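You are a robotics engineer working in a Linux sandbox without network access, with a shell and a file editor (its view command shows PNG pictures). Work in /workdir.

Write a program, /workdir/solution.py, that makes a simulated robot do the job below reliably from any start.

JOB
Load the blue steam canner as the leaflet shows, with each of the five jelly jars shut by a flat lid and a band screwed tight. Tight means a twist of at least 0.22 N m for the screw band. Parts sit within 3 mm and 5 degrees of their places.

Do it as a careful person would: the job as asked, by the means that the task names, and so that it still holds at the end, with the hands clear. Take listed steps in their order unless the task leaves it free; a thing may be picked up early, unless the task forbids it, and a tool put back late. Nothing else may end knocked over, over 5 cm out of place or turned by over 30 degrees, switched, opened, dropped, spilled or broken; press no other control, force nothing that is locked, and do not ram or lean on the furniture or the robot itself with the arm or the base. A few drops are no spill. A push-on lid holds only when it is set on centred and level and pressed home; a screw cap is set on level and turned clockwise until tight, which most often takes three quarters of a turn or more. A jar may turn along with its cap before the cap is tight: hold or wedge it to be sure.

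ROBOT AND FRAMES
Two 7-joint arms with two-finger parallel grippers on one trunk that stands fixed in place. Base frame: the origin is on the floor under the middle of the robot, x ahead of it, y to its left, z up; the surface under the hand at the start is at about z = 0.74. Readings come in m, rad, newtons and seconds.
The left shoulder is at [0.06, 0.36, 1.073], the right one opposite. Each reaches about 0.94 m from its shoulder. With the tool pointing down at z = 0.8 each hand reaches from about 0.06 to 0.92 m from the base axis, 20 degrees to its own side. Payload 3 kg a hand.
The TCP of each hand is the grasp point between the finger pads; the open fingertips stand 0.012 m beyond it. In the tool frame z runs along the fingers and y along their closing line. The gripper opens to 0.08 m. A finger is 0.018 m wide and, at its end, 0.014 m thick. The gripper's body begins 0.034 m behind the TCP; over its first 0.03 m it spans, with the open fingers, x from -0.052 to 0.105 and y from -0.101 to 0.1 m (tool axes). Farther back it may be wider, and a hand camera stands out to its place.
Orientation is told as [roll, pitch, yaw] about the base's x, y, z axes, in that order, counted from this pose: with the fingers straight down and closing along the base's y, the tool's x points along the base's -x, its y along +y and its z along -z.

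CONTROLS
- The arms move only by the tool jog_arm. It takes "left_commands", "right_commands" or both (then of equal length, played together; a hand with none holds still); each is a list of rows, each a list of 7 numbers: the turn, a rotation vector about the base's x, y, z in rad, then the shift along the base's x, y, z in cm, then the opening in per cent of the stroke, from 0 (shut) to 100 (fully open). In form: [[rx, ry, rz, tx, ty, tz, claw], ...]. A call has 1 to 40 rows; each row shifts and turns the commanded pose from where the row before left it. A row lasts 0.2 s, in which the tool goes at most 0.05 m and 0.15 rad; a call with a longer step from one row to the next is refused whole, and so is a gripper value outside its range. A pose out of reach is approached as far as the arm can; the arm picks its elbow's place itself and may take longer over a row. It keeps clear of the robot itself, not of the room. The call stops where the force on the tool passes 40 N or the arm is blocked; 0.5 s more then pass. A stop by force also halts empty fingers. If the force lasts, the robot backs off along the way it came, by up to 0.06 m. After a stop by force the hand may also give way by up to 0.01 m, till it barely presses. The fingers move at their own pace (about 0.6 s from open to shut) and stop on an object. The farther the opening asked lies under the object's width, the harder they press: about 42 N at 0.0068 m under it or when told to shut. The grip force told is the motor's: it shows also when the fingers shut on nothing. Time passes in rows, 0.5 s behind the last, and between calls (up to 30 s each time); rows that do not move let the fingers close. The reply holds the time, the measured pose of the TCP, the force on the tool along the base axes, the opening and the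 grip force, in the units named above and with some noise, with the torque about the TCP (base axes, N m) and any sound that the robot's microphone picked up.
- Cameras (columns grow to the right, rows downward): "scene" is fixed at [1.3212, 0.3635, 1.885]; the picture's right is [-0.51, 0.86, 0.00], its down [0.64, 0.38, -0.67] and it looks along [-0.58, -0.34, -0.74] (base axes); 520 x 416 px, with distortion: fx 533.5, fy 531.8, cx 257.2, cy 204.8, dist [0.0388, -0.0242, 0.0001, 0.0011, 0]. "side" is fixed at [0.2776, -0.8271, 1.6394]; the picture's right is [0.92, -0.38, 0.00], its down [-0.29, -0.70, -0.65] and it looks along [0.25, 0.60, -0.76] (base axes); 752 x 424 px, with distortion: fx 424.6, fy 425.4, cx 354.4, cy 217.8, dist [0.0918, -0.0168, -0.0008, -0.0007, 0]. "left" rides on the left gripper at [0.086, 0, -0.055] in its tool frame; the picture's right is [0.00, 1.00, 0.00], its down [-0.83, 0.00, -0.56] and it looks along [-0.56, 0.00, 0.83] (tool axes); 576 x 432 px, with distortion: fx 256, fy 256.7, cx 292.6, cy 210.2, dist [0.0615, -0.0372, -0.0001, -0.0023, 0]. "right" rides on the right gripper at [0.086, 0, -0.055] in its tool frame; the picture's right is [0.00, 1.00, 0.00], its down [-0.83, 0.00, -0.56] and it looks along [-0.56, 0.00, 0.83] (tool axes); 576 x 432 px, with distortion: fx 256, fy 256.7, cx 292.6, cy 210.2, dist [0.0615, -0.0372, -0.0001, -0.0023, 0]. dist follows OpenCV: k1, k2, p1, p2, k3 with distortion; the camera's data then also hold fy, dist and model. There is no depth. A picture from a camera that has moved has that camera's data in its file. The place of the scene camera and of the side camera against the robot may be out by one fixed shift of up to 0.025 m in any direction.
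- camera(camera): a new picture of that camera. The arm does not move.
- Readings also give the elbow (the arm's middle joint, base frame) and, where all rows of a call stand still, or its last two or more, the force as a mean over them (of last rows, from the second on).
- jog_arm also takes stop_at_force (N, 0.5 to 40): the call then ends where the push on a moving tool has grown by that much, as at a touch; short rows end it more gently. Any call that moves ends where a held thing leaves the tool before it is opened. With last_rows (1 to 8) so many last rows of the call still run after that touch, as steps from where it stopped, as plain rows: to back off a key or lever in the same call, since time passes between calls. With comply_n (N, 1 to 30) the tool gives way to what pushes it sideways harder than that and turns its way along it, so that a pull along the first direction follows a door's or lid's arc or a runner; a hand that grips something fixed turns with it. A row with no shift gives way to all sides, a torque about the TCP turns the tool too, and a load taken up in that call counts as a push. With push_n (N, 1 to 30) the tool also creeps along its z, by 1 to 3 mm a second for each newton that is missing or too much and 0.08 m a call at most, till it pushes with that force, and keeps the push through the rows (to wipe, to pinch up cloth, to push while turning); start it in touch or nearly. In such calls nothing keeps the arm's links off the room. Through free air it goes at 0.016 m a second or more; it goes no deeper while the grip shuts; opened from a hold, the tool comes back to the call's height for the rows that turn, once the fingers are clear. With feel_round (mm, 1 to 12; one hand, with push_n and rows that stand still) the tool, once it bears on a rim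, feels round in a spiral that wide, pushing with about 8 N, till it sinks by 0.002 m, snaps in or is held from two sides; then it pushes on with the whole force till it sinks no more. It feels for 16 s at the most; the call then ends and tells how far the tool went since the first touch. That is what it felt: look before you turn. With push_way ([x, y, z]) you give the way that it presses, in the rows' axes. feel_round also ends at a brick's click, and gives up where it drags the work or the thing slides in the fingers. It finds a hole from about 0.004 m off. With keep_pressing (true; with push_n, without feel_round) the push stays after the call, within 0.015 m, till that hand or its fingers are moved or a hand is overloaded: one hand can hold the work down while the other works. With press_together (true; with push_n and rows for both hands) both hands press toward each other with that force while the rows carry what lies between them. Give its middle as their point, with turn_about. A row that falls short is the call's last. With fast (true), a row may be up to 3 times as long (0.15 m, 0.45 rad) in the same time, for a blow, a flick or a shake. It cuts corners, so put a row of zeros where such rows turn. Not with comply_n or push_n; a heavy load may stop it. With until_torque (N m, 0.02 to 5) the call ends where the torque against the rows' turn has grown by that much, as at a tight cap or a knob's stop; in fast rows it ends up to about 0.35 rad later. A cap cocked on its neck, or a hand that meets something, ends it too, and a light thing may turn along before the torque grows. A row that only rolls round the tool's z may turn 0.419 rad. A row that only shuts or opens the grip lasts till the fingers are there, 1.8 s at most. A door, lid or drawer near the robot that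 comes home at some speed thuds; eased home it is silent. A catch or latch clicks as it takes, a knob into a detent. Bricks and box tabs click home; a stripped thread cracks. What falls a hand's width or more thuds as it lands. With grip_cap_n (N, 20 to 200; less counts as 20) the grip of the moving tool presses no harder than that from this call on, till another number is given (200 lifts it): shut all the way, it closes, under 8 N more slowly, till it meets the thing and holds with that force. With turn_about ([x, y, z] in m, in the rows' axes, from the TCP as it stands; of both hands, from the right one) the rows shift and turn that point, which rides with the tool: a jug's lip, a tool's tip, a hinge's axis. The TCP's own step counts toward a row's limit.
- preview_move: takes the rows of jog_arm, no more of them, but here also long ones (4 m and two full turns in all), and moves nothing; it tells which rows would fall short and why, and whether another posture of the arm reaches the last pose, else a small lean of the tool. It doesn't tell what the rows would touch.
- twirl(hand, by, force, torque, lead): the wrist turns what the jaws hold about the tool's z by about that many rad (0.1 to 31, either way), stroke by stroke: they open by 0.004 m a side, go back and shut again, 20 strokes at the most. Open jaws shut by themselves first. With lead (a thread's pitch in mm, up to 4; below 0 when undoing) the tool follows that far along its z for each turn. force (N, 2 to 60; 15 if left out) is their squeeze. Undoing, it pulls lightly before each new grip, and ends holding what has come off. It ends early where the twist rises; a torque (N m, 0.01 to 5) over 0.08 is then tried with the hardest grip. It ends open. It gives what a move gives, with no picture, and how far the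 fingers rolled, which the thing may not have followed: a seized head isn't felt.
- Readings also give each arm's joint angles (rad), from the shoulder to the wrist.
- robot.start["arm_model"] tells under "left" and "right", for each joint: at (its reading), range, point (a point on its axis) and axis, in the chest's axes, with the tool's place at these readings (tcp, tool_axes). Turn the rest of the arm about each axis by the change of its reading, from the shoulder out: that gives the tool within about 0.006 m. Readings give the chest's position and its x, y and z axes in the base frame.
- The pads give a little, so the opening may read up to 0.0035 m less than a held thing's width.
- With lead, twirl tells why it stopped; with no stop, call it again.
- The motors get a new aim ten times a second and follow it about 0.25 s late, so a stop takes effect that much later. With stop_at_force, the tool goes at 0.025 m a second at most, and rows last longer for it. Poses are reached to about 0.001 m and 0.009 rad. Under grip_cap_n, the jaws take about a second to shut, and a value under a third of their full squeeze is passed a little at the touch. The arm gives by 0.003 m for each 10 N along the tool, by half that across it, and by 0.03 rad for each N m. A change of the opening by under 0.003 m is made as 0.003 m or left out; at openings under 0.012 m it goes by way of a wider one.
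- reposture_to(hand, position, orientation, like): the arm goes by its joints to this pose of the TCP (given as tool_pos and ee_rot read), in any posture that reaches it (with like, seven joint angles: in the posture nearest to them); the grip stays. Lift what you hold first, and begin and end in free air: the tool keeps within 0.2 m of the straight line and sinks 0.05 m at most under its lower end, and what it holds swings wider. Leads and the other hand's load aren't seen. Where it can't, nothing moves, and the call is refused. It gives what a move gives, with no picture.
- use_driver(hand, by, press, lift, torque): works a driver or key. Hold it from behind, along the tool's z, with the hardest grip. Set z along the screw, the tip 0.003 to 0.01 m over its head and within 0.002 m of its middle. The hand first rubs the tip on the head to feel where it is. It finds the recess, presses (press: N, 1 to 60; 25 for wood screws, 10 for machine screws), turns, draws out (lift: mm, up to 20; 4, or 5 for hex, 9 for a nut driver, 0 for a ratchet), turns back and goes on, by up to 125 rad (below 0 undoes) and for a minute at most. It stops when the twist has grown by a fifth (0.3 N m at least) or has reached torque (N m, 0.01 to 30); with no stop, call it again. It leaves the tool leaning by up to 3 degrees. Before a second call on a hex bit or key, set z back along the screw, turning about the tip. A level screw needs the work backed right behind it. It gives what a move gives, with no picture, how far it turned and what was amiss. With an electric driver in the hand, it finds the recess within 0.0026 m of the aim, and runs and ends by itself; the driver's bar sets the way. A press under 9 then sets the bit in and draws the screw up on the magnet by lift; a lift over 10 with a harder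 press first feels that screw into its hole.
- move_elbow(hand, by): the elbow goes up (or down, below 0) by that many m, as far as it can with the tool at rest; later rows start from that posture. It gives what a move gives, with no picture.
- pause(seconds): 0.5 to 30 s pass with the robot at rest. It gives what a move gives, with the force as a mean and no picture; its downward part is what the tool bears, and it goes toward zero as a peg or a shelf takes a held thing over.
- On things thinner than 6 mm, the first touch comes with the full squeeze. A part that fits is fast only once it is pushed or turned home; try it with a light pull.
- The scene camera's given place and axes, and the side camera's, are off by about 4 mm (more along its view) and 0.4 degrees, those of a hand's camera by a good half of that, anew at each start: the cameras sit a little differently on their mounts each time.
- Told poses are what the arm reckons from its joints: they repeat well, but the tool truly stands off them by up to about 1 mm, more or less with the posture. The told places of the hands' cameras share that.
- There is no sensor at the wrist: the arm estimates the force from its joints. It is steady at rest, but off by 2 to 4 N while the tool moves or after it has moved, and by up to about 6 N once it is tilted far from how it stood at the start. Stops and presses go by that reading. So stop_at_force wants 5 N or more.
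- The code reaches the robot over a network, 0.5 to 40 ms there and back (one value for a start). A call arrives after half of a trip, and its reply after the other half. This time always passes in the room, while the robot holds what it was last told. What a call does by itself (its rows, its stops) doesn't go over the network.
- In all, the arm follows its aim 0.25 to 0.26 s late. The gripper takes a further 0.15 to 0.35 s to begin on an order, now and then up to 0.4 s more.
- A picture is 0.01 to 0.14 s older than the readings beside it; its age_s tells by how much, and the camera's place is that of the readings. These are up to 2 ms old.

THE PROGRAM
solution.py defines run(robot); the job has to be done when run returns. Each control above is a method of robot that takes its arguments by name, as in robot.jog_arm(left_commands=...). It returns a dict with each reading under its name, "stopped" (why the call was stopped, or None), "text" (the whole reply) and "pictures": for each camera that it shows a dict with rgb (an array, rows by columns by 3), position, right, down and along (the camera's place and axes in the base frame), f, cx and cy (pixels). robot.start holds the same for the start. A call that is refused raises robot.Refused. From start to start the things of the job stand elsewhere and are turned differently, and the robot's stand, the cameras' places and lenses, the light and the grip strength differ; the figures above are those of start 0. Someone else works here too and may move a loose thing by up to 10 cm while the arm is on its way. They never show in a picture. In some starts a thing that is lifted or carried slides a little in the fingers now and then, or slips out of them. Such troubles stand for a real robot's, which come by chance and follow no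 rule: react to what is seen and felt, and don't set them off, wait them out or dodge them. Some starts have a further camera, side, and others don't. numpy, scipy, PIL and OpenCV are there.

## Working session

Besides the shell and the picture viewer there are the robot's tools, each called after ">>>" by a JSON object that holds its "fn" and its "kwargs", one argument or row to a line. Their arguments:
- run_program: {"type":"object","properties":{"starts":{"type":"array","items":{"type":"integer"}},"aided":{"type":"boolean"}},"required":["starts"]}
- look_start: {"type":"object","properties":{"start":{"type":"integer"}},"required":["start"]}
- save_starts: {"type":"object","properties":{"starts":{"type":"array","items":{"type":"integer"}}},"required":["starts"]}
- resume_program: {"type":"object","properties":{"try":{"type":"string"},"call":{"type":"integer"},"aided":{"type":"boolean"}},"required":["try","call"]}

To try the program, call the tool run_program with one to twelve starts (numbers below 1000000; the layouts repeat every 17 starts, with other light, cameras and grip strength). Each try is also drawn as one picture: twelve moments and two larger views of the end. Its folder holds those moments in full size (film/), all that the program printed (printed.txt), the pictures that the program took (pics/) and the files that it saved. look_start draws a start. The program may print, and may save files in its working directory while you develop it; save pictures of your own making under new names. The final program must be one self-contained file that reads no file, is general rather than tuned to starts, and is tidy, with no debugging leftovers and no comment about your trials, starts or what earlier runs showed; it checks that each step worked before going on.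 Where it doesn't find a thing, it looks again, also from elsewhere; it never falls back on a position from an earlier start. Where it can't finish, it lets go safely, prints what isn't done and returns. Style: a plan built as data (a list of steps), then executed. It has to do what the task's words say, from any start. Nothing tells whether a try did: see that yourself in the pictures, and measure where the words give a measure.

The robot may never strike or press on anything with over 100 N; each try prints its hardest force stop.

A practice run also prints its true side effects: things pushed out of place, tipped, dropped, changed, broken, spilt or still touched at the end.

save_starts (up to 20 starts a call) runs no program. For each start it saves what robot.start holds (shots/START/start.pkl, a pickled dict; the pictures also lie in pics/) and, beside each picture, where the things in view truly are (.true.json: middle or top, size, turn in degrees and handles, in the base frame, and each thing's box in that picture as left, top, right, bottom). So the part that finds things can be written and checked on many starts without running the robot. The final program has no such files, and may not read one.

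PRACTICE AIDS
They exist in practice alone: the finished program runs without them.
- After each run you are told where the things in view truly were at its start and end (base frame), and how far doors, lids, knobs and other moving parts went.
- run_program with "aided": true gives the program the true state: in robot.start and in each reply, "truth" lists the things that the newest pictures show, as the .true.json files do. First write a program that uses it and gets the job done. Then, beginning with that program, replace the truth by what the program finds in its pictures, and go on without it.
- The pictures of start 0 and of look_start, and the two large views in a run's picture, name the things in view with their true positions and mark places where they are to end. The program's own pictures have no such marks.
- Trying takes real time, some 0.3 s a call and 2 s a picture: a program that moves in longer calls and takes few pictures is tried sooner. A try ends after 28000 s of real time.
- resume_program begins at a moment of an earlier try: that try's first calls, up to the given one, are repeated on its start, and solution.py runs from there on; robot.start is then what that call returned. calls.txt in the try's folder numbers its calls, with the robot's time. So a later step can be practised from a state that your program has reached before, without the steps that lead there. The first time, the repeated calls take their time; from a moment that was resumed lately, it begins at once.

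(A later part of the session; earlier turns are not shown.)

```bash
cd /workdir/dev; cat motion.py plan.py; cat build.sh; cat t54.py t55.py dv.py
```

```text
class Trouble(Exception):
    """A step went wrong and has to be looked at again."""


class OutOfReach(Trouble):
    """An arm fell short of a pose."""


def require(condition, trouble):
    if not condition:
        raise Trouble(trouble)


def attitude(yaw, lean=0.0):
    """Tool axes: turned by yaw, the fingers leaning by lean towards the side away from the camera."""
    return turn(np.multiply.outer(yaw, UP)) @ turn([0, -lean, 0]) @ TOOL_DOWN


def yaw_of(axes):
    """The turn about the vertical that is left of these tool axes once they are set upright."""
    _, _, z, w = Rotation.from_matrix(axes @ TOOL_DOWN).as_quat()
    return wrap(2 * np.arctan2(z, w))


def upright_lean(axis):
    """The hand's lean at which an axis, given in the tool's axes, points up."""
    return np.arctan2(-axis[0], -axis[2])


def hand_outline(opening):
    """Points on the fingers, the gripper's body and the wrist, in the tool's axes."""
    z, inner, outer = np.array(FINGER[2::-1]).T
    fingers = [(x, side * (opening / 2 + np.interp(level, z, face)), level) for level in np.linspace(z[0], z[-1], 7)
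               for face in (inner, outer) for x in (-0.009, 0.0, 0.009) for side in (-1, 1)]
    body = level_grid([0, 0, -0.034], (0.03, 0.1), 0.02).reshape(-1, 3)
    mount = level_grid([0.027, 0, -0.034], (0.08, 0.03), 0.02).reshape(-1, 3)
    return np.concatenate([fingers, body, mount, mount[:4] - 0.04 * UP, mount[-4:] - 0.04 * UP, ring(0.05, -0.2, 8)])


def grip_point(kind, foot):
    """Where a part is gripped; on the lids' rail there is room to take it deeper between the fingers."""
    return foot + (0.0065 if foot[2] > RAIL - 0.001 else PARTS[kind].grip) * UP


# What a hand holds: its kind, how far under the grip its foot hangs, and the hand's pose for putting it back.
Hold = namedtuple("Hold", "kind drop origin axes")


class Arm:
    """One arm with its gripper and camera. Both arms share the robot's newest readings."""

    def __init__(self, robot, readings, name):
        self.robot, self.readings, self.name = robot, readings, name
        self.side = 1.0 if name == "left" else -1.0
        self.home = np.array([0.42, self.side * 0.42, 1.05])
        self.shoulder = np.add(readings["arm_model"][name]["point"][0], readings["chest position"])
        self.camera, self.hold, self.lobby, self.opening = Camera(), None, None, self.width

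    def read(self, key):
        return np.array(self.readings[f"{self.name}_{key}"], float)

    pos = property(lambda self: self.read("tool_pos"))
    width = property(lambda self: float(self.read("width")))
    axes = property(lambda self: Rotation.from_euler("xyz", self.read("ee_rot")).as_matrix() @ TOOL_DOWN)

    def call(self, control, **arguments):
        reply = getattr(self.robot, control)(**arguments)
        self.readings.update(reply)
        return reply

    def easy_yaw(self, point):
        """The yaw at which the last joint is in the middle of its range."""
        return bearing(point, self.shoulder) - self.side * np.pi / 4

    def stretch(self, point, axes):
        """The distance from the shoulder to the wrist."""
        fingers = axes[..., 2]
        flange = point - 0.207 * fingers - self.shoulder
        along = (flange * fingers).sum(-1, keepdims=True)
        return np.hypot(along[..., 0], np.linalg.norm(flange - along * fingers, axis=-1) - 0.088)

    def within_reach(self, point, axes):
        """The point, drawn in towards the shoulder as far as the arm needs it."""
        while self.stretch(point, axes) > 0.704 and apart(point, self.shoulder) > 0.5:
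            point = point - 0.002 * heading(bearing(point, self.shoulder))
        return point

    def row(self, spin=(0, 0, 0), shift=(0, 0, 0)):
        """A row for jog_arm that keeps the opening last asked for."""
        return [*map(float, spin), *(100 * float(value) for value in shift), min(100.0, self.opening / 0.0008)]

    def path(self, poses, step):
        """The hand's pose, then poses at most a row apart through the given ones, within the last joint's range."""
        path = [(self.pos, self.axes)]
        for pose in poses:
            ends = path[-1], pose
            yaws = [self.easy_yaw(point) + wrap(yaw_of(axes) - self.easy_yaw(point)) for point, axes in ends]
            first, last = (turn(-yaw * UP) @ axes for yaw, (_, axes) in zip(yaws, ends))
            tip, way = Rotation.from_matrix(last @ first.T).as_rotvec(), ends[1][0] - ends[0][0]
            count = int(max(np.linalg.norm(way) / step, np.hypot(yaws[1] - yaws[0], np.linalg.norm(tip)) / 0.139)) + 1
            path += [(ends[0][0] + share * way, turn(np.interp(share, (0, 1), yaws) * UP) @ turn(share * tip) @ first)
                     for share in np.arange(1, count + 1) / count]
        return path

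    def rows(self, poses, step):
        path = self.path(poses, step)
        return [self.row(Rotation.from_matrix(b[1] @ a[1].T).as_rotvec(), b[0] - a[0]) for a, b in zip(path, path[1:])]

    def jog(self, rows, **options):
        """Play the rows until they are stopped or fall short; returns the last reply."""
        for first in range(0, len(rows), 40):
            reply = self.call("jog_arm", **{f"{self.name}_commands": rows[first:first + 40]}, **options)
            if reply["stopped"] or "out of reach" in reply["text"]:
                break
        return reply

    def follow(self, poses, step=0.045):
        """Go through these poses in free air and come to rest."""
        reply = self.jog(self.rows(poses, step) + [self.row()] * 2)
        require(not reply["stopped"], f"the {self.name} arm was {reply['stopped']}")
        if "out of reach" in reply["text"]:
            raise OutOfReach(f"the {self.name} arm doesn't reach there")

    def move(self, point, axes=None, step=0.045):
        self.follow([(point, self.axes if axes is None else axes)], step)

    def align(self, point, axes):
        """Go to a pose, then take out what the arm fell short by."""
        self.move(point, axes)
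        if np.linalg.norm(self.pos - point) > 0.0003:
            self.move(point, axes)
        require(np.linalg.norm(self.pos - point) < 0.003, f"the {self.name} arm doesn't reach there")

    def creep(self, point, step=0.005, force=7):
        """Go slowly towards a point until something is touched; returns the way that is left."""
        self.jog(self.rows([(point, self.axes)], step), stop_at_force=force)
        return np.linalg.norm(self.pos - point)

    def reposture(self, point, axes, posture):
        """Go to a pose by the joints, into the posture nearest to the given one."""
        angles = Rotation.from_matrix(axes @ TOOL_DOWN).as_euler("xyz").tolist()
        reply = self.call("reposture_to", hand=self.name, position=point.tolist(), orientation=angles, like=posture)
        require(not reply["stopped"], f"the {self.name} arm was {reply['stopped']}")

    def reach_in(self, point, axes):
        """From home, lay the hand over by the joints in a lobby on its own side, then come in to the point."""
        lobby = np.array([max(point[0], 0.56), self.side * 0.26, 1.0])
        self.reposture(lobby, axes, SIDEWAYS_POSTURE)
        self.lobby = lobby
        self.follow([(point - 0.02 * axes[:, 2], axes), (point, axes)])

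    def straighten(self):
        """Draw back or up, then go home by the joints, fingers down and elbow up; failing that, from elsewhere."""
        if self.lobby is not None:
            lobby, self.lobby = self.lobby, None
            self.jog(self.rows([(self.pos - 0.05 * self.axes[:, 2], self.axes), (lobby, self.axes)], 0.025))
        elif self.pos[2] < 0.97:
            self.jog(self.rows([(self.within_reach(at(self.pos, 0.99), self.axes), self.axes)], 0.03))
        for ahead, inward in ((0.2, 0.06), (0.15, 0.16), (0.0, 0.0)):
            try:
                return self.reposture(self.home, attitude(0), EASY_POSTURE)
            except self.robot.Refused:
                self.move(self.home + (ahead, -self.side * inward, 0.0), attitude(0))

    def roll(self, angle):
        """Turn the hand about its fingers."""
        self.jog([self.row(self.axes[:, 2] * angle / 12)] * 12 + [self.row()] * 2)

    def grip(self, opening, force=200):
        self.opening = opening
        self.jog([self.row()], grip_cap_n=force)

    def holds(self, width):
        return abs(self.width - width) < 0.004

    def look(self):
        picture = self.call("camera", camera=self.name)["pictures"][self.name]
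        return View(picture, self.camera, self.pos, self.axes, self.width)


Step = namedtuple("Step", "name action")


def make_plan(job):
    """The leaflet's steps, in their order."""
    plan = [
        Step("find the parts", job.survey),
        Step("check the right camera", lambda: job.calibrate_camera(job.right)),
        Step("rack into the pan", job.load_rack),
        Step("check the left camera", lambda: job.calibrate_camera(job.left)),
    ]
    plan += [Step(f"jar {n} into the rack", job.load_jar) for n in range(1, 6)]
    plan += [Step(f"lid {n} on its jar", job.load_lid) for n in range(1, 6)]
    for n in range(1, 6):
        plan.append(Step(f"band {n} on its jar", job.load_band))
        plan.append(Step(f"band {n} screwed down", job.screw_down))
        plan.append(Step(f"band {n} tight", job.tighten))
    return plan + [
        Step("rack in the pan's middle", job.centre_rack),
        Step("dome on the pan", job.load_dome),
        Step("thermometer into the dome", job.load_meter),
    ]


def carry_out(job, step):
    """Try a step; after trouble, let go, look at the table anew and try again."""
    for attempt in range(16):
        try:
            job.attempt = attempt
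            if attempt:
                job.let_go()
                job.survey()
            step.action()
            return True
        except Exception as trouble:  # whatever it was, nothing may be left hanging in a hand
            print(f"{step.name}: {trouble}")
    return False


def run(robot):
    """Carry out the plan as far as it goes, take the hands clear and tell what is left."""
    job = Job(robot)
    plan = make_plan(job)
    done = list(itertools.takewhile(lambda step: carry_out(job, step), plan))
    try:
        job.let_go()
    except (Trouble, robot.Refused) as trouble:
        print(f"taking the hands clear: {trouble}")
    left = [step.name for step in plan[len(done):]]
    print(f"Not done: {', '.join(left)}." if left else "The canner is loaded.")
#!/bin/bash
# build.sh [debug [extra.py | RUN CALL [COUNT]]]
cd /workdir/dev
{ cat head.py consts.py; echo; cat view.py; echo; cat find.py motion.py job.py plan.py
  [ "$1" = debug ] && cat debug.py
  if [ -n "$3" ]; then echo "def run(robot): resume(robot, '$2', $3, ${4:-99})"; elif [ -n "$2" ]; then cat $2; fi; } > ../solution.py
python3 -c "import ast;ast.parse(open('/workdir/solution.py').read())" && wc -l ../solution.py
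from dv import *
show(['072_start609/c061[3579]*inspect','072_start609/c066[35]*inspect'],3)
for pat,near in (('072_start609/c061[3579]*inspect',(.559,-.025)),('072_start609/c066[3579]*inspect',(.572,.105))):
    vs=[v for p,v in CS(pat)]
    for ax,z in ((UP,.769),(-UP,.772)):
        f,m,a=refine_body(vs,'shut jar',at(near,z),ax); print(round(f,3),m.round(4),a.round(2),[np.mean([body_fit(v,'shut jar',m[None],a,c) for v in vs]).round(3) for c in (.2,)],
          {n:[np.mean([v.read(v.colours[n],m+ring(r,h)).mean() for v in vs]).round(2) for r,h in ((.012,.029),(.022,.03))] for n in ('jelly','gold','metal')})
from dv import *
for pat,near in (('072_start609/c061[3579]*inspect',(.559,-.025)),('072_start609/c066[3579]*inspect',(.572,.105))):
    vs=[v for p,v in CS(pat)]
    out=[]
    for r in np.arange(.018,.028,.0005):
        best=max((climb(lambda P:np.mean([edge_fit(v,P[:,None,None]+ring(r,0)[None]) for v in vs],0),at(near,z),[.001,.001,.001]) for z in (.795,.801)),key=lambda o:o[0])
        out.append((round(r,4),round(float(best[0]),2),round(float(best[1][2]),4)))
    print([(float(a),b,c) for a,b,c in out])
    for v in vs:
        f=locate(v,'jar',at(near,.743),.02); print('locate jar',f if f is None else (f.round(3),circle_fit(v,'jar',f[None]).round(2)),end=' | ')
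    print(); print(find_body(vs,'jar',at(near,TABLE),BODIES['jar'].rests))
import sys,os,pickle,glob; sys.path.insert(0,'/workdir/dev')
import lib
from lib import pk,save,grid
for _f in ('head','consts','view','find'):
    if os.path.exists(f'/workdir/dev/{_f}.py'): exec(compile(open(f'/workdir/dev/{_f}.py').read(),_f,'exec'))
def hand(p):
    d=lambda h:np.linalg.norm(np.array(p['state'][h+'_tool_pos'])-p['pic']['position']); return min(('left','right'),key=d)
WOOD={}
def V(p,mount=np.zeros(6),run=None):
    h=hand(p); s=p['state']; cam=Camera(); cam.mount=mount
    if run:
        if (run,h) not in WOOD:
            q=sorted(glob.glob(f'/workdir/runs/{run}/p*_{h}_*.pkl'))[0]; q=pickle.load(open(q,'rb')); c=Camera(); View(q['pic'],c,np.array(q['state'][h+'_tool_pos']),Rotation.from_euler('xyz',q['state'][h+'_ee_rot']).as_matrix()@TOOL_DOWN,.08); WOOD[run,h]=c.wood
        cam.wood=WOOD[run,h]
    return View(p['pic'],cam,np.array(s[h+'_tool_pos']),Rotation.from_euler('xyz',s[h+'_ee_rot']).as_matrix()@TOOL_DOWN,s[h+'_width'])
def TT(p,name): return [t for t in p['truth'] if name in t['name']]
def TC(p,name): return [np.array(t['centre']) for t in TT(p,name)]
S11=(17,19,20,21,30,18,22,23,28,31,32,26)
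def draw(v,curves,k=2,col=(0,255,0)):
    im=cv2.resize(v.picture['rgb'],None,fx=k,fy=k,interpolation=cv2.INTER_CUBIC)
    for u,w in ((v.pixels(np.concatenate([np.reshape(c,(-1,3)) for c in curves]))+.5)*k-.5) if len(curves) else []:
        if abs(u)<1e4 and abs(w)<1e4: cv2.circle(im,(int(round(u)),int(round(w))),1,col,-1)
    return im
def truecal(run,h):
    f=f'/workdir/dev/cache_{run}_{h}.pkl'
    if os.path.exists(f): return pickle.load(open(f,'rb'))
    D=[]
    for p in pk(run,f'p*_{h}_*.pkl'):
        t=TT(p,'rack')[0]; c=np.array(t['centre']); z=.751 if c[2]<.773 else .755
        if c[2]>.777 or np.linalg.norm(c-p['pic']['position'])>.27: continue
        v=V(p); d=dark_dots(v,at(c,z),.1); H=rack_holes([*c[:2],np.radians(t['yaw']-18)],z)
        if len(d) and len(match(d,H,.006)[0])>=13: D.append((v,v.pixels(d),H,z))
    x=np.zeros(6+3*len(D))
    if not D: return x
    def HH(x,k,H): c=H.mean(0); q=x[6+3*k:9+3*k]; return (H-c)@turn([0,0,q[2]]).T+c+[q[0],q[1],0]
    for g in (.007,.003):
        M=[]
        for k,(v,uv,H,z) in enumerate(D): v.remount(x[:6]); M.append(match(v.ground(uv,z),HH(x,k,H),g))
        def fn(x):
            for v,*_ in D: v.remount(x[:6])
            return np.concatenate([(v.pixels(HH(x,k,H)[i])-uv[d]).ravel()*.3 for k,((v,uv,H,z),(d,i)) in enumerate(zip(D,M))]+[x[:3]/.006,x[3:6]/.008,x[6:]/np.tile([.0005,.0005,.005],len(D))])
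        x=least_squares(fn,x,loss='soft_l1',x_scale=.001).x
    pickle.dump(x[:6],open(f,'wb')); return x[:6]
R9=[f'009_start{s}' for s in (1,2,3,4,6,9)]; R11=[f'011_start{s}' for s in S11]
def views(runs,pat):
    for r in runs:
        for f in sorted(glob.glob(f'/workdir/runs/{r}/{pat}')):
            p=pickle.load(open(f,'rb')); p['name']=r[:3]+'_'+r.split('start')[1]+'/'+os.path.basename(f)[:-4]; yield p,V(p,truecal(r,hand(p)),r)
def nearest(p,v,name): return min(TC(p,name),key=lambda c:apart(c,v.tcp))
def shots(ss):
    for s in ss:
        st=lib.load(s); T=lib.alltruth(s)
        for h in ('left','right'):
            p={'pic':st['pictures'][h],'state':st,'truth':T,'name':f'shot{s}/{h}'}; yield p,V(p)

NAME={'pan':'pan','rack':'rack','jar':'jelly','lid':'sealing','band':'band','dome':'dome'}
FOOT={'pan':.74,'rack':.74,'jar':.74,'lid':.758,'band':.74,'dome':.74}
np.set_printoptions(linewidth=200,suppress=True)
def C(f):
    p=pickle.load(open(f,'rb')); p['pic']['rgb']=cv2.imdecode(p['pic']['rgb'],1); p['name']=f.split('runs/')[1][:-4].replace('start','')
    h=p['hand']; s=p['state']; cam=Camera(); cam.mount=p['mount']; cam.wood=p['wood']
    return p,View(p['pic'],cam,np.array(s[h+'_tool_pos']),Rotation.from_euler('xyz',s[h+'_ee_rot']).as_matrix()@TOOL_DOWN,s[h+'_width'])
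def CS(pat): return (C(f) for f in sorted(glob.glob('/workdir/runs/'+pat+'.pkl')))
def show(pats,n=3,name='a',k=1):
    ims=[]
    for pat in pats:
        for p,v in CS(pat):
            im=p['pic']['rgb'].copy(); cv2.putText(im,p['name'],(5,20),0,.55,(255,255,0),2); ims.append(im)
    save(name,grid(ims,n),k)
def meter_curves(d,a):
    u=unit(np.cross(a,[.6,.7,.4])); w=np.cross(a,u); x,y,_=ring(DIAL_RADIUS,0,30).T; rim=x[:,None]*u+y[:,None]*w
    return [d+rim-DIAL_HALF*a,d+rim+DIAL_HALF*a,d+np.linspace(0,STEM_TIP,10)[:,None]*a]
def meter_crop(v,d,a,h=50,k=4):
    im=cv2.copyMakeBorder(draw(v,meter_curves(d,a),k),999,999,999,999,0); u,w=(v.pixels(d+.01*a)*k).astype(int).clip(-500,2500)+999; return im[w-h*k:w+h*k,u-h*k:u+h*k]
import json
def PV(run,n,cams={},opening=.08):
    """A View of a clean run's picture (mount not calibrated)."""
    f=glob.glob(f'/workdir/runs/{run}/pics/{int(n):03d}_*.png')[0]; h=f[:-4].split('_')[-1]
    def mk(f,cam):
        j=json.load(open(f[:-3]+'json')); j['rgb']=cv2.imread(f)[...,::-1].copy()
        for k in ('position','right','down','along'): j[k]=np.array(j[k])
        B=np.array([j['right'],j['down'],j['along']]).T; own=np.array([[0,1,0],[-.829,0,-.559],[-.559,0,.829]]).T
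        tool=Rotation.from_matrix(B@own.T).as_matrix(); tcp=j['position']-tool@[.086,0,-.055]
        return View(j,cam,tcp,tool,opening)
    if (run,h) not in cams:
        cams[run,h]=Camera(); mk(sorted(g for g in glob.glob(f'/workdir/runs/{run}/pics/*_{h}.png') if '/000_' not in g)[0],cams[run,h])
    return mk(f,cams[run,h])
```

```bash
cd /workdir/dev; cat debug.py; cat ed.py; grep -n "inspect\|STEP\|Trouble\|trouble" ../runs/072_start609/log.txt | tail -60; for r in 042_start76 044_start76 045_start74 051_start212 072_start601 072_start607; do echo $r; ls ../runs/$r | grep inspect | tr '\n' ' '; echo; done
```

```text
# ---- dev only
import pickle, time, functools, sys
_log = open("log.txt", "w"); _S = {"n": 0, "job": None, "tag": ""}
def LOG(*a):
    j = _S["job"]; print("%6.1f" % (j.left.readings["clock"] if j else 0), *a, file=_log, flush=True)
def _f(v):
    if isinstance(v, Arm): return v.name
    if isinstance(v, np.ndarray) and v.shape == (3, 3) and abs(np.linalg.det(v) - 1) < 0.01: return "A(%.2f,%.2f)" % (yaw_of(v), np.arcsin(np.clip(-v[2, 0], -1, 1)))
    if isinstance(v, (list, tuple)): return "[" + " ".join(_f(x) for x in v) + "]"
    if isinstance(v, np.ndarray): return str(np.round(v, 4)).replace("\n", "")
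    if isinstance(v, float): return "%.4f" % v
    if callable(v) or isinstance(v, View): return "_"
    return str(v)
_N = {"pan": "pan", "rack": "rack", "knob": "rack", "jar": "jelly", "shut jar": "jelly", "lid": "sealing", "band": "band", "tight band": "band", "dome": "dome", "meter": "thermo", "thermometer": "thermo", "dial": "thermo"}
def TRUE(kind, near):
    ts = [t for t in _S["job"].left.readings.get("truth", []) if _N.get(kind, "?") in t["name"]]
    if not ts: return None
    return min(ts, key=lambda t: np.linalg.norm(np.array([*t["centre"][:2], t["foot_top_z"][0]]) - near))
def TS(kind, near):
    t = TRUE(kind, near)
    return "" if not t else "true %s z%.3f yaw %d tilt %d" % (t["centre"][:2], t["foot_top_z"][0], t["yaw"], t["tilt"])
_init = Job.__init__
def __init(self, robot): _init(self, robot); _S["job"] = self
Job.__init__ = __init
_call = Arm.call
def __call(self, control, **k):
    try: r = _call(self, control, **k); _S["n"] += 1
    except self.robot.Refused as e: LOG('   REFUSED', self.name, _f(self.pos), self.read('joint angles'), _f(np.array(k.get('position', 0.))), _f(np.array(k.get('orientation', 0.))), e); raise
    if control == "camera":
        pic = dict(r["pictures"][self.name]); pic["rgb"] = cv2.imencode(".png", pic["rgb"])[1]
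        fr = sys._getframe(); names = []
        while fr: names.append(fr.f_code.co_name); fr = fr.f_back
        tag = next((n for n in names if n in ("survey", "calibrate_camera", "approach", "lower", "sight_round", "inspect", "gauge")), "check")
        pickle.dump({"pic": pic, "truth": r.get("truth"), "mount": self.camera.mount, "wood": self.camera.wood, "hand": self.name, "hold": self.hold and tuple(self.hold),
                     "state": {a: b for a, b in self.readings.items() if a not in ("pictures", "arm_model", "truth")}}, open("c%04d_%s_%s.pkl" % (_S["n"], _S["tag"], tag), "wb"))
    elif "out of reach" in r.get("text", ""): LOG("   #%d" % _S["n"], self.name, _f(self.pos), [l for l in r["text"].split("\n") if "out of reach" in l])
    elif control == "reposture_to": LOG("   #%d" % _S["n"], self.name, "reposture", _f(self.pos.round(2)), self.read("joint angles").round(1), r["stopped"] or "")
    elif r.get("stopped") or "push_n" in k or "until_torque" in k:
        LOG("   #%d" % _S["n"], self.name, control, {a: b for a, b in k.items() if "commands" not in a}, _f(self.pos), "yaw %.2f" % yaw_of(self.axes), "F", self.read("contact_force"), "T", self.read("torque"), "w %.4f" % self.width, (r.get("stopped") or "")[:110])
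    if "sound" in r.get("text", "") or "thud" in r.get("text", "") or "crack" in r.get("text", ""): LOG("   SOUND", [l for l in r["text"].split("\n") if "sound" in l or "thud" in l or "crack" in l])
    return r
Arm.call = __call
_locate = locate
def locate(view, kind, near, half):
    foot = _locate(view, kind, near, half)
    t = TRUE(kind, near if foot is None else foot); s = ""
    if t and foot is not None: s = "err %s z%.3f tilt %d" % (((foot[:2] - t["centre"][:2]) * 1e3).round(1), t["foot_top_z"][0], t["tilt"])
    LOG("#%d locate" % _S["n"], kind, "NONE near %s %s" % (_f(near), TS(kind, near)) if foot is None else "%s moved %s fit %.2f %s" % (_f(foot[:2]), ((foot - near)[:2] * 1e3).round(1), circle_fit(view, kind, foot[None])[0], s))
    return foot
_slide = slide_of
def slide_of(view, kind, foot):
    r = _slide(view, kind, foot); t = TRUE(kind, foot)
    LOG("#%d slide" % _S["n"], kind, "%.1f" % (r * 1e3), "true %s tilt %d" % (((np.array([*t["centre"][:2], t["foot_top_z"][0]]) - foot) * 1e3).round(1), t["tilt"]) if t else ""); return r
def TM():
    t = TRUE("meter", np.zeros(3)); return "true %s tilt %d" % (t["centre"], t["tilt"]) if t else ""
_fm = find_body
def TB(kind, m):
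    t = TRUE(kind, m); return "true %s tilt %d" % (t["centre"], t["tilt"]) if t else ""
def find_body(views, kind, near, rests):
    f, d, s = _fm(views, kind, near, rests); LOG("#%d find_body" % _S["n"], kind, "%.2f" % f, _f(d - 0.0185 * s * (kind == "thermometer")), "tilt %.1f" % np.degrees(np.arccos(s[2])), TB(kind, d)); return f, d, s
def _wrap(cls, name, after=None):
    f = getattr(cls, name)
    def g(self, *a, **k):
        r = f(self, *a, **k); LOG("#%d" % _S["n"], name, _f(a) if name != "lower" else a[0].hold.kind, "->", _f(r) if r is not None else "", after(self, *a) if after else ""); return r
    setattr(cls, name, g)
for _n in ("choose", "serve", "turn_rack", "sight_pocket", "find_loose", "sight_round"): _wrap(Job, _n)
_wrap(Job, "calibrate_camera", lambda j, a: "%s %s yaw %.1f %s" % ((a.camera.mount[:3] * 1e3).round(1), np.degrees(a.camera.mount[3:]).round(2), np.degrees(j.rack_yaw), TS("rack", j.pan)))
_wrap(Job, "grasp", lambda j, a, k, p, w: "at %s w %.4f %s" % (_f(a.pos), a.width, TS(k, p - 0.02 * UP)))
_wrap(Job, "lower", lambda j, a, s, *r: "at %s left %.1f %s" % (_f(a.pos), 1e3 * (a.pos[2] - a.hold.drop - s[2]), TS(a.hold.kind, s)))
_wrap(Job, "twist", lambda j, a, s: "%s %s | %s" % (_S.pop("tw", ""), TS("band", a.pos), TS("jar", a.pos)))
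_tf = Job.twist_felt
def __tf(j, n):
    r = _tf(j, n); _S["i"] = r if n > 3 else _S["i"]; _S["tw"] = _S.get("tw", "") + (" (%.2f,%.2f)" % tuple(r) if n > 3 else " %.2f,%.2f" % tuple(r - _S["i"])); return r
Job.twist_felt = __tf
_fr = Job.follow_rack
def __fr(j, v, angles):
    y = j.rack_yaw; _fr(j, v, angles); LOG("#%d follow_rack %.0f of %.0f yaw %.0f" % (_S["n"], np.degrees(j.rack_yaw - y), np.degrees(-angles[0]), np.degrees(j.rack_yaw) % 72), TS("rack", j.pan), [(1e3 * apart(f, TRUE("jar", f)["centre"])).round(1) for f, s in zip(j.jars, j.pockets) if s != "empty" and TRUE("jar", f)])
Job.follow_rack = __fr
_g = Job.gauge
def __g(j, a, k, d0, s0):
    d, s = _g(j, a, k, d0, s0); m = a.pos + a.axes @ (d - 0.0185 * s * (k == "thermometer")); LOG("#%d gauge" % _S["n"], _f(d0), _f(s0), "->", _f(d), _f(s), _f(m), "tilt %.1f" % np.degrees(np.arccos((a.axes @ s)[2])), TB(k, m)); return d, s
Job.gauge = __g
_wrap(Job, "centre_lid", lambda j, a, s: "%s | %s" % (TS("lid", s), TS("jar", s))); _wrap(Job, "grip_across"); _wrap(Job, "set_aside", lambda j, a, *r: _f([a.hold.origin, a.hold.axes])); _wrap(Job, "insert_meter", lambda *a: TM())
_carry = carry_out
def carry_out(job, step):
    _S["tag"] = step.name.replace(" ", "-")[:8].strip("-"); t = time.process_time(); LOG("STEP #%d" % _S["n"], step.name); r = _carry(job, step); LOG("   cpu %.1f" % (time.process_time() - t)); return r
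_print = print
def print(*a, **k):
    if "file" not in k: LOG("PRINT #%d" % _S["n"], *a, _S.pop("tw", "")); _print(" ".join(str(x) for x in a)[:150])
    else: _print(*a, **k)
np.set_printoptions(suppress=True, legacy="1.25") if np.__version__ >= "2" else np.set_printoptions(suppress=True)

import glob as _glob
_carry2 = carry_out
def _save(job, step):
    d = {k: v for k, v in job.__dict__.items() if k not in ("left", "right", "views")}
    arms = {a.name: (a.camera.mount, a.camera.wood, a.hold and tuple(a.hold), a.opening) for a in (job.left, job.right)}
    pickle.dump((step.name, d, arms, job.left.readings["arm_model"]), open("state_%04d.pkl" % _S["n"], "wb"))
def carry_out(job, step):
    _save(job, step); return _carry2(job, step)
def restore(robot, folder, call):
    name, d, arms, model = pickle.load(open("/workdir/runs/%s/state_%04d.pkl" % (folder, call), "rb"))
    class R:
        start = {**robot.start, "arm_model": model}
        def __getattr__(self, k): return getattr(robot, k)
    job = Job(R()); job.__dict__.update(d); job.attempt = 0; job.__dict__.pop("missing", 0); job.table.setdefault("shut jar", []); job.misses = {k: [] for k in SHAPES}; _S["n"] = call
    for a in (job.left, job.right): a.camera.mount, a.camera.wood, h, a.opening = arms[a.name]; a.hold = h and Hold(*h)
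    return name, job
def resume(robot, folder, call, count=99):
    name, job = restore(robot, folder, call); plan = make_plan(job); i = [s.name for s in plan].index(name)
    ok = all(carry_out(job, s) for s in plan[i:i + count]); job.let_go(); print("resumed:", ok)
_run = run
def run(robot):
    try: _run(robot)
    except Exception:
        import traceback; LOG(traceback.format_exc()); _print("CRASH", traceback.format_exc()[-200:])
def sub(f, a, b):
    f='/workdir/dev/'+f; s=open(f).read(); assert s.count(a)==1,(f,a,s.count(a)); open(f,'w').write(s.replace(a,b))
def cut(f, a, b, new=''):
    f='/workdir/dev/'+f; s=open(f).read(); i=s.index(a); j=s.index(b,i) if b else len(s); open(f,'w').write(s[:i]+new+s[j:])
1:   0.0 STEP #0 find the parts
10:  26.4 STEP #15 check the right camera
16:  51.9 STEP #22 rack into the pan
30: 101.7 STEP #48 check the left camera
36: 122.5 STEP #55 jar 1 into the rack
48: 156.9 STEP #74 jar 2 into the rack
60: 182.8 STEP #92 jar 3 into the rack
72: 210.6 STEP #112 jar 4 into the rack
93: 291.9 STEP #162 jar 5 into the rack
105: 321.9 STEP #182 lid 1 on its jar
117: 361.0 STEP #205 lid 2 on its jar
128: 387.9 STEP #226 lid 3 on its jar
139: 415.5 STEP #246 lid 4 on its jar
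160: 483.8 STEP #294 lid 5 on its jar
171: 510.9 STEP #315 band 1 on its jar
182: 537.1 STEP #331 band 1 screwed down
191: 609.6 STEP #350 band 1 tight
205: 697.5 STEP #409 band 2 on its jar
215: 721.4 STEP #425 band 2 screwed down
220: 753.2 STEP #434 band 2 tight
234: 854.4 STEP #505 band 3 on its jar
245: 878.5 STEP #520 band 3 screwed down
250: 909.8 STEP #529 band 3 tight
042_start76
c0345_band-1-t_inspect.pkl c0347_band-1-t_inspect.pkl c0349_band-1-t_inspect.pkl c0351_band-1-t_inspect.pkl c0392_band-1-t_inspect.pkl c0394_band-1-t_inspect.pkl c0396_band-1-t_inspect.pkl c0398_band-1-t_inspect.pkl c0569_band-2-t_inspect.pkl c0571_band-2-t_inspect.pkl c0573_band-2-t_inspect.pkl c0575_band-2-t_inspect.pkl c0577_band-2-t_inspect.pkl c0608_band-2-t_inspect.pkl c0610_band-2-t_inspect.pkl c0612_band-2-t_inspect.pkl c0614_band-2-t_inspect.pkl c0616_band-2-t_inspect.pkl c0647_band-2-t_inspect.pkl c0649_band-2-t_inspect.pkl c0651_band-2-t_inspect.pkl c0653_band-2-t_inspect.pkl c0655_band-2-t_inspect.pkl c0686_band-2-t_inspect.pkl c0688_band-2-t_inspect.pkl c0690_band-2-t_inspect.pkl c0692_band-2-t_inspect.pkl c0694_band-2-t_inspect.pkl c0726_band-2-t_inspect.pkl c0728_band-2-t_inspect.pkl c0730_band-2-t_inspect.pkl c0732_band-2-t_inspect.pkl c0734_band-2-t_inspect.pkl c0765_band-2-t_inspect.pkl c0767_band-2-t_inspect.pkl c0769_band-2-t_inspect.pkl c0771_band-2-t_inspect.pkl c0773_band-2-t_inspect.pkl c0804_band-2-t_inspect.pkl c0806_band-2-t_inspect.pkl c0808_band-2-t_inspect.pkl c0810_band-2-t_inspect.pkl c0812_band-2-t_inspect.pkl c0843_band-2-t_inspect.pkl c0845_band-2-t_inspect.pkl c0847_band-2-t_inspect.pkl c0849_band-2-t_inspect.pkl c0851_band-2-t_inspect.pkl c0882_band-2-t_inspect.pkl c0884_band-2-t_inspect.pkl c0886_band-2-t_inspect.pkl c0888_band-2-t_inspect.pkl c0890_band-2-t_inspect.pkl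 c0922_band-2-t_inspect.pkl c0924_band-2-t_inspect.pkl c0926_band-2-t_inspect.pkl c0928_band-2-t_inspect.pkl c0930_band-2-t_inspect.pkl c0961_band-2-t_inspect.pkl c0963_band-2-t_inspect.pkl c0965_band-2-t_inspect.pkl c0967_band-2-t_inspect.pkl c0969_band-2-t_inspect.pkl 
044_start76
c0560_band-3-t_inspect.pkl c0562_band-3-t_inspect.pkl c0564_band-3-t_inspect.pkl c0566_band-3-t_inspect.pkl c0608_band-3-t_inspect.pkl c0610_band-3-t_inspect.pkl c0612_band-3-t_inspect.pkl c0614_band-3-t_inspect.pkl 
045_start74
c0232_jar-4-in_inspect.pkl c0234_jar-4-in_inspect.pkl c0236_jar-4-in_inspect.pkl c0238_jar-4-in_inspect.pkl c0280_jar-4-in_inspect.pkl c0282_jar-4-in_inspect.pkl c0284_jar-4-in_inspect.pkl c0286_jar-4-in_inspect.pkl 
051_start212
c0159_jar-4-in_inspect.pkl c0161_jar-4-in_inspect.pkl c0163_jar-4-in_inspect.pkl c0165_jar-4-in_inspect.pkl c1218_thermome_inspect.pkl c1220_thermome_inspect.pkl c1222_thermome_inspect.pkl c1224_thermome_inspect.pkl 
072_start601
c0986_thermome_inspect.pkl c0988_thermome_inspect.pkl c0990_thermome_inspect.pkl c0992_thermome_inspect.pkl 
072_start607
c0961_thermome_inspect.pkl c0963_thermome_inspect.pkl c0965_thermome_inspect.pkl c0967_thermome_inspect.pkl 
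```

```bash
cd /workdir/dev; grep -H "find_body \(shut \)\?jar" ../runs/*/log.txt | sed 's#../runs/##; s#/log.txt:##' | awk '{c[$1]++; if(c[$1]<=4) print}' | head -70; sed -n 250,330p ../runs/072_start609/log.txt | cut -c1-220
```

```text
026_start1 268.1 #99 find_body jar 0.32 [0.4552 0.3018 0.7652] tilt 90.6 true [0.456, 0.303, 0.766] tilt 90
027_start1 270.2 #99 find_body jar 0.32 [0.4554 0.3018 0.7655] tilt 90.5 true [0.456, 0.303, 0.766] tilt 90
033_start66 188.2 #91 find_body jar 0.06 [0.6745 0.358  0.7692] tilt 94.4 true [0.696, 0.347, 0.769] tilt 0
038_start68 218.6 #102 find_body jar 0.31 [0.36   0.3492 0.7657] tilt 90.1 true [0.36, 0.35, 0.766] tilt 90
038_start73 291.6 #160 find_body jar 0.07 [0.562  0.2595 0.771 ] tilt 10.6 true [0.542, 0.222, 0.769] tilt 0
038_start74 447.3 #214 find_body jar 0.05 [0.6338 0.0896 0.7632] tilt 90.9 true [0.614, 0.047, 0.769] tilt 0
041_start76 602.6 #346 find_body shut jar 0.20 [ 0.7325 -0.035   0.7855] tilt 48.8 true [0.712, -0.03, 0.784] tilt 0
041_start76 686.6 #380 find_body shut jar 0.20 [ 0.7313 -0.035   0.7862] tilt 49.1 true [0.712, -0.03, 0.784] tilt 0
041_start76 770.2 #414 find_body shut jar 0.20 [ 0.7318 -0.0347  0.7858] tilt 48.8 true [0.712, -0.03, 0.784] tilt 0
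041_start76 855.1 #448 find_body shut jar 0.20 [ 0.7328 -0.0345  0.7847] tilt 49.4 true [0.712, -0.03, 0.784] tilt 0
041_start761021.3 #517 find_body shut jar 0.20 [ 0.7433 -0.0515  0.8018] tilt 55.3 true [0.712, -0.03, 0.784] tilt 0
041_start761105.2 #551 find_body shut jar 0.20 [ 0.731  -0.035   0.7862] tilt 48.8 true [0.712, -0.03, 0.784] tilt 0
041_start761188.2 #585 find_body shut jar 0.19 [ 0.7323 -0.0347  0.7853] tilt 48.8 true [0.712, -0.03, 0.784] tilt 0
041_start761271.8 #619 find_body shut jar 0.18 [ 0.736  -0.0375  0.793 ] tilt 57.7 true [0.712, -0.03, 0.784] tilt 0
041_start761357.5 #654 find_body shut jar 0.20 [ 0.732  -0.0347  0.7855] tilt 48.8 true [0.712, -0.03, 0.784] tilt 0
041_start761439.1 #688 find_body shut jar 0.20 [ 0.7315 -0.035   0.7862] tilt 48.8 true [0.712, -0.03, 0.784] tilt 0
042_start76 614.6 #351 find_body shut jar 0.41 [ 0.5371 -0.0769  0.7653] tilt 88.6 true [0.537, -0.076, 0.766] tilt 90
042_start76 719.1 #398 find_body shut jar 0.46 [0.5016 0.0394 0.7656] tilt 89.3 true [0.502, 0.04, 0.766] tilt 90
042_start761078.7 #577 find_body shut jar 0.38 [ 0.7053 -0.0276  0.785 ] tilt 77.1 true [0.706, -0.028, 0.785] tilt 78
042_start761169.0 #616 find_body shut jar 0.36 [ 0.7053 -0.0276  0.785 ] tilt 77.1 true [0.706, -0.028, 0.785] tilt 78
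042_start761259.4 #655 find_body shut jar 0.36 [ 0.7053 -0.0279  0.785 ] tilt 76.9 true [0.706, -0.028, 0.785] tilt 78
042_start761348.3 #694 find_body shut jar 0.35 [ 0.7053 -0.0279  0.7852] tilt 76.9 true [0.706, -0.028, 0.785] tilt 78
042_start761440.3 #734 find_body shut jar 0.37 [ 0.7053 -0.0279  0.785 ] tilt 77.1 true [0.706, -0.028, 0.785] tilt 78
042_start761531.0 #773 find_body shut jar 0.37 [ 0.7053 -0.0279  0.785 ] tilt 77.3 true [0.706, -0.028, 0.785] tilt 78
042_start761619.8 #812 find_body shut jar 0.37 [ 0.7053 -0.0279  0.7852] tilt 77.1 true [0.706, -0.028, 0.785] tilt 78
042_start761709.8 #851 find_body shut jar 0.36 [ 0.705  -0.0279  0.785 ] tilt 76.9 true [0.706, -0.028, 0.785] tilt 78
042_start761798.7 #890 find_body shut jar 0.36 [ 0.7053 -0.0276  0.785 ] tilt 77.1 true [0.706, -0.028, 0.785] tilt 78
042_start761888.5 #930 find_body shut jar 0.37 [ 0.7053 -0.0281  0.7852] tilt 77.3 true [0.706, -0.028, 0.785] tilt 78
042_start761977.5 #969 find_body shut jar 0.36 [ 0.7053 -0.0279  0.785 ] tilt 77.1 true [0.706, -0.028, 0.785] tilt 78
043_start76 607.6 #350 find_body shut jar 0.34 [ 0.7733 -0.076   0.785 ] tilt 77.5 true [0.773, -0.076, 0.786] tilt 77
043_start76 712.8 #392 find_body shut jar 0.34 [ 0.7733 -0.076   0.7852] tilt 77.8 true [0.773, -0.076, 0.786] tilt 78
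043_start76 804.6 #431 find_body shut jar 0.33 [ 0.7733 -0.0757  0.7855] tilt 78.3 true [0.773, -0.076, 0.786] tilt 78
043_start76 903.9 #474 find_body shut jar 0.30 [ 0.7718 -0.0745  0.7872] tilt 82.6 true [0.773, -0.076, 0.785] tilt 78
043_start761113.3 #561 find_body shut jar 0.45 [0.5306 0.0599 0.7655] tilt 89.1 true [0.53, 0.06, 0.766] tilt 90
044_start761005.6 #566 find_body shut jar 0.44 [0.5286 0.1766 0.7656] tilt 89.5 true [0.529, 0.177, 0.765] tilt 90
044_start761115.3 #614 find_body shut jar 0.45 [0.5138 0.0474 0.7649] tilt 87.5 true [0.515, 0.048, 0.765] tilt 90
045_start101 236.6 #129 find_body jar 0.10 [0.37   0.165  0.7651] tilt 86.2 true [0.464, 0.246, 0.769] tilt 0
045_start74 441.9 #238 find_body jar 0.32 [0.5885 0.1179 0.766 ] tilt 90.1 true [0.589, 0.118, 0.766] tilt 90
045_start74 566.6 #286 find_body jar 0.29 [0.5888 0.1059 0.7657] tilt 90.1 true [0.589, 0.106, 0.766] tilt 90
045_start971327.7 #767 find_body shut jar 0.30 [ 0.7022 -0.1573  0.7917] tilt 73.2 true [0.703, -0.158, 0.785] tilt 78
045_start971452.6 #819 find_body shut jar 0.19 [ 0.6886 -0.4457  0.7696] tilt 12.8 true [0.753, -0.199, 0.784] tilt 0
045_start971556.2 #867 find_body shut jar 0.16 [ 0.6899 -0.4459  0.7656] tilt 1.5 true [0.753, -0.199, 0.784] tilt 0
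045_start971646.3 #911 find_body shut jar 0.17 [ 0.6899 -0.4462  0.7703] tilt 15.1 true [0.753, -0.199, 0.784] tilt 0
045_start971753.1 #961 find_body shut jar 0.20 [ 0.6969 -0.4464  0.7667] tilt 82.1 true [0.753, -0.199, 0.784] tilt 0
045_start971841.3 #1003 find_body shut jar 0.20 [ 0.6971 -0.4462  0.7664] tilt 82.9 true [0.753, -0.199, 0.784] tilt 0
045_start971922.0 #1042 find_body shut jar 0.17 [ 0.6939 -0.4502  0.7658] tilt 2.0 true [0.753, -0.199, 0.784] tilt 0
045_start972013.8 #1086 find_body shut jar 0.20 [ 0.6971 -0.4459  0.7665] tilt 82.7 true [0.753, -0.199, 0.784] tilt 0
045_start972092.7 #1124 find_body shut jar 0.20 [ 0.6969 -0.4459  0.7666] tilt 82.3 true [0.753, -0.199, 0.784] tilt 0
045_start972184.6 #1168 find_body shut jar 0.21 [ 0.6974 -0.4459  0.7663] tilt 83.1 true [0.753, -0.199, 0.784] tilt 0
045_start972264.2 #1206 find_body shut jar 0.16 [ 0.6901 -0.4462  0.7657] tilt 1.7 true [0.753, -0.199, 0.784] tilt 0
047_start971427.0 #802 find_body shut jar 0.12 [ 0.8606 -0.1194  0.7669] tilt 92.1 true [0.816, -0.163, 0.784] tilt 0
047_start971515.0 #845 find_body shut jar 0.20 [ 0.6974 -0.4459  0.7665] tilt 82.7 true [0.754, -0.198, 0.784] tilt 0
047_start971583.8 #875 find_body shut jar 0.13 [ 0.8614 -0.1204  0.7668] tilt 91.8 true [0.816, -0.163, 0.784] tilt 0
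047_start971655.6 #907 find_body shut jar 0.21 [ 0.8794 -0.0992  0.7678] tilt 93.6 true [0.802, -0.095, 0.784] tilt 0
047_start971726.2 #938 find_body shut jar 0.15 [ 0.8689 -0.1347  0.7738] tilt 91.4 true [0.816, -0.163, 0.784] tilt 0
047_start971815.5 #981 find_body shut jar 0.21 [ 0.6971 -0.4462  0.7665] tilt 82.7 true [0.754, -0.198, 0.784] tilt 0
047_start971884.3 #1011 find_body shut jar 0.16 [ 0.8679 -0.1334  0.7787] tilt 92.0 true [0.816, -0.163, 0.784] tilt 0
047_start971974.3 #1054 find_body shut jar 0.21 [ 0.6969 -0.4459  0.7666] tilt 82.5 true [0.754, -0.198, 0.784] tilt 0
047_start972054.2 #1093 find_body shut jar 0.16 [ 0.6884 -0.4462  0.7671] tilt 5.4 true [0.754, -0.198, 0.784] tilt 0
047_start972123.7 #1124 find_body shut jar 0.13 [ 0.8616 -0.1212  0.7666] tilt 91.5 true [0.816, -0.163, 0.784] tilt 0
047_start972203.9 #1163 find_body shut jar 0.20 [ 0.6971 -0.4459  0.7664] tilt 82.8 true [0.754, -0.198, 0.784] tilt 0
047_start972274.0 #1193 find_body shut jar 0.14 [ 0.8634 -0.1252  0.7722] tilt 91.8 true [0.816, -0.163, 0.784] tilt 0
051_start205 163.2 #70 find_body jar 0.06 [0.5793 0.3623 0.7646] tilt 94.9 
051_start212 303.9 #165 find_body jar 0.34 [ 0.4605 -0.0626  0.7655] tilt 89.7 
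051_start218 218.0 #109 find_body jar 0.07 [0.5338 0.1818 0.7647] tilt 95.2 
072_start6091077.5 #619 find_body shut jar 0.42 [ 0.559  -0.0252  0.771 ] tilt 2.4 
072_start6091189.5 #669 find_body shut jar 0.40 [0.5723 0.1051 0.7712] tilt 3.0 
072_start6091301.9 #718 find_body shut jar 0.41 [0.5713 0.1048 0.771 ] tilt 2.9 
072_start6091414.7 #768 find_body shut jar 0.40 [0.5723 0.1053 0.7715] tilt 3.4 
072_start6091525.6 #819 find_body shut jar 0.43 [0.5705 0.1053 0.771 ] tilt 2.8 
 909.8 STEP #529 band 3 tight
 909.8 #529 choose [right [[ 0.7187 -0.0912  0.818 ]] [ 0.7187 -0.0912  0.818 ] 0.0580 0.0000] -> [0 A(0.94,-0.00) A(0.94,-0.00)] 
 914.7 #531 locate shut jar [ 0.7197 -0.0904] moved [1.  0.9] fit 0.55 
 916.1 #533 locate shut jar [ 0.7199 -0.0903] moved [0.1 0.1] fit 0.68 
 922.7 #538 grasp [right band [ 0.7199 -0.0903  0.818 ] 0.0500] ->  at [ 0.7194 -0.09    0.8176] w 0.0508 
 925.5    #540 right jog_arm {} [ 0.7197 -0.091   0.96  ] yaw 0.94 F [0.  1.2 0.8] T [-0.23  0.07  0.22] w 0.0408 stopped in row 3 (right hand): the held thing left the tool; the commanded pose is now the measured one
 925.5 PRINT #540 band 3 tight: the right arm was stopped in row 3 (right hand): the held thing left the tool; the commanded pose is now the measured one 
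 957.1 #559 find_loose [dome 1] -> [[0.9063 0.3141 0.74  ]] 
 957.1 #559 find_loose [rack 0] -> [] 
 957.1 #559 find_loose [jar 0] -> [] 
 957.1 #559 find_loose [lid 0] -> [] 
 957.1 #559 find_loose [band 2] -> [[ 0.6283 -0.2979  0.74  ] [ 0.5903 -0.2219  0.74  ]] 
 957.1 #559 find_loose [shut jar 1] -> [[0.8503 0.0241 0.74  ]] 
 957.1 #559 find_loose [block 1] -> [[ 0.7723 -0.2159  0.74  ]] 
 968.4 #562 locate shut jar [ 0.7176 -0.0899] moved [-2.2  0.4] fit 0.63 
 972.2 #564 locate shut jar [ 0.7175 -0.0901] moved [-2.4  0.2] fit 0.55 
 976.0 #566 locate shut jar [ 0.7179 -0.0901] moved [-2.   0.3] fit 0.58 
 976.0 #567 locate shut jar [ 0.7179 -0.0899] moved [-1.9  0.4] fit 0.58 
 976.0 #567 choose [right [[ 0.7179 -0.0899  0.818 ]] [ 0.7179 -0.0899  0.818 ] 0.0580 0.0000] -> [0 A(0.94,-0.00) A(0.94,-0.00)] 
 979.9 #569 locate shut jar [ 0.7181 -0.0901] moved [ 0.1 -0.1] fit 0.56 
 981.3 #571 locate shut jar [ 0.7179 -0.09  ] moved [-0.2  0.1] fit 0.66 
 987.6 #576 grasp [right band [ 0.7179 -0.09    0.818 ] 0.0500] ->  at [ 0.7181 -0.0904  0.8185] w 0.0505 
 991.4    #578 right jog_arm {} [ 0.5867 -0.0041  0.9672] yaw 1.55 F [ 0.2  0.2 -0.9] T [0.01 0.13 0.01] w 0.0000 stopped in row 9 (right hand): the held thing left the tool; the commanded pose is now the measured one
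 991.4    SOUND ['heard: thud, thud']
 991.4 PRINT #578 band 3 tight: the right arm was stopped in row 9 (right hand): the held thing left the tool; the commanded pose is now the measured one 
1024.2 #597 find_loose [dome 1] -> [[0.9063 0.3141 0.74  ]] 
1024.2 #597 find_loose [rack 0] -> [] 
1024.2 #597 find_loose [jar 0] -> [] 
1024.2 #597 find_loose [lid 0] -> [] 
1024.2 #597 find_loose [band 2] -> [[ 0.6283 -0.2979  0.74  ] [ 0.5923 -0.2219  0.74  ]] 
1024.2 #597 find_loose [shut jar 1] -> [[ 0.5643 -0.0299  0.74  ]] 
1024.2 #597 find_loose [block 1] -> [[ 0.7723 -0.2159  0.74  ]] 
1035.8 #600 locate shut jar NONE near [ 0.7179 -0.09    0.755 ] 
1039.6 #602 locate shut jar NONE near [ 0.7179 -0.09    0.755 ] 
1043.4 #604 locate shut jar NONE near [ 0.7179 -0.09    0.755 ] 
1043.4 #605 choose [right [[ 0.5643 -0.0299  0.79  ]] [ 0.7179 -0.09    0.805 ] 0.0620 0.2000] -> [0 A(1.15,0.07) A(0.94,0.07)] 
1047.8 #607 locate shut jar NONE near [ 0.5643 -0.0299  0.74  ] 
1052.4 #609 locate shut jar NONE near [ 0.5643 -0.0299  0.74  ] 
1059.0 #611 locate shut jar NONE near [ 0.5643 -0.0299  0.74  ] 
1077.5 #619 find_body shut jar 0.42 [ 0.559  -0.0252  0.771 ] tilt 2.4 
1077.5 #619 grip_across [right [ 0.5596 -0.0259  0.792 ] [ 0.0246 -0.0334  0.9991] 0.0590 _] -> A(0.63,-0.00) 
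1090.4 #624 grasp [right shut jar [ 0.5596 -0.0259  0.792 ] 0.0510] ->  at [ 0.5595 -0.0264  0.7917] w 0.0515 
1091.9 #625 set_aside [right shut jar 0.0500 0.0000] ->  [[0.5723 0.105  0.79  ] A(0.02,-0.00)]
1091.9 PRINT #625 band 3 tight: the shut jar isn't where it was 
1103.6    #629 right jog_arm {'stop_at_force': 7} [0.5721 0.1053 0.7919] yaw 0.03 F [0.6 0.4 0.4] T [-0.08  0.21  0.04] w 0.0515 stopped in row 29 (right hand): the force on the tool changed by as much as was asked; the 
1112.8    #633 right reposture [ 0.42 -0.42  1.05] [-0.1 -0.5 -0.1  2.7 -0.1  1.  -0.1] 
1136.2 #647 find_loose [dome 1] -> [[0.9083 0.3141 0.74  ]] 
1136.2 #647 find_loose [rack 0] -> [] 
1136.2 #647 find_loose [jar 0] -> [] 
1136.2 #647 find_loose [lid 0] -> [] 
1136.2 #647 find_loose [band 2] -> [[ 0.6283 -0.2979  0.74  ] [ 0.5923 -0.2219  0.74  ]] 
1136.2 #647 find_loose [shut jar 1] -> [[0.5803 0.1081 0.74  ]] 
1136.2 #647 find_loose [block 1] -> [[ 0.7723 -0.2159  0.74  ]] 
1148.0 #650 locate shut jar NONE near [ 0.7179 -0.09    0.755 ] 
1151.8 #652 locate shut jar NONE near [ 0.7179 -0.09    0.755 ] 
1155.6 #654 locate shut jar NONE near [ 0.7179 -0.09    0.755 ] 
1155.6 #655 choose [right [[0.5803 0.1081 0.79  ]] [ 0.7179 -0.09    0.805 ] 0.0620 0.2000] -> [0 A(1.47,0.07) A(0.94,0.07)] 
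1160.3 #657 locate shut jar NONE near [0.5803 0.1081 0.74  ] 
1164.5 #659 locate shut jar NONE near [0.5803 0.1081 0.74  ] 
1171.1 #661 locate shut jar NONE near [0.5803 0.1081 0.74  ] 
1189.5 #669 find_body shut jar 0.40 [0.5723 0.1051 0.7712] tilt 3.0 
1189.5 #669 grip_across [right [0.5734 0.105  0.7922] [ 0.0517 -0.0018  0.9987] 0.0590 _] -> A(1.54,-0.00) 
1203.8 #674 grasp [right shut jar [0.5734 0.105  0.7922] 0.0510] ->  at [0.5737 0.106  0.7916] w 0.0517 
1205.3 #675 set_aside [right shut jar 0.0500 0.0000] ->  [[0.5723 0.105  0.79  ] A(0.02,-0.00)]
1205.3 PRINT #675 band 3 tight: the shut jar isn't where it was 
1218.0    #679 right jog_arm {'stop_at_force': 7} [0.572  0.1047 0.7916] yaw 0.03 F [-0.4  0.3 -0.6] T [-0.09 -0.05  0.11] w 0.0517 stopped in row 28 (right hand): the force on the tool changed by as much as was asked; t
1248.8 #696 find_loose [dome 1] -> [[0.9063 0.3141 0.74  ]] 
1248.8 #696 find_loose [rack 0] -> [] 
1248.8 #696 find_loose [jar 0] -> [] 
1248.8 #696 find_loose [lid 0] -> [] 
1248.8 #696 find_loose [band 2] -> [[ 0.6283 -0.2979  0.74  ] [ 0.5923 -0.2219  0.74  ]] 
1248.8 #696 find_loose [shut jar 1] -> [[0.5803 0.1061 0.74  ]] 
1248.8 #696 find_loose [block 1] -> [[ 0.7723 -0.2159  0.74  ]] 
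1260.2 #699 locate shut jar NONE near [ 0.7179 -0.09    0.755 ] 
1264.1 #701 locate shut jar NONE near [ 0.7179 -0.09    0.755 ] 
1267.9 #703 locate shut jar NONE near [ 0.7179 -0.09    0.755 ] 
1267.9 #704 choose [right [[0.5803 0.1061 0.79  ]] [ 0.7179 -0.09    0.805 ] 0.0620 0.2000] -> [0 A(1.47,0.07) A(0.94,0.07)] 
1272.6 #706 locate shut jar NONE near [0.5803 0.1061 0.74  ] 
1276.8 #708 locate shut jar NONE near [0.5803 0.1061 0.74  ] 
1283.5 #710 locate shut jar NONE near [0.5803 0.1061 0.74  ] 
1301.9 #718 find_body shut jar 0.41 [0.5713 0.1048 0.771 ] tilt 2.9 
```

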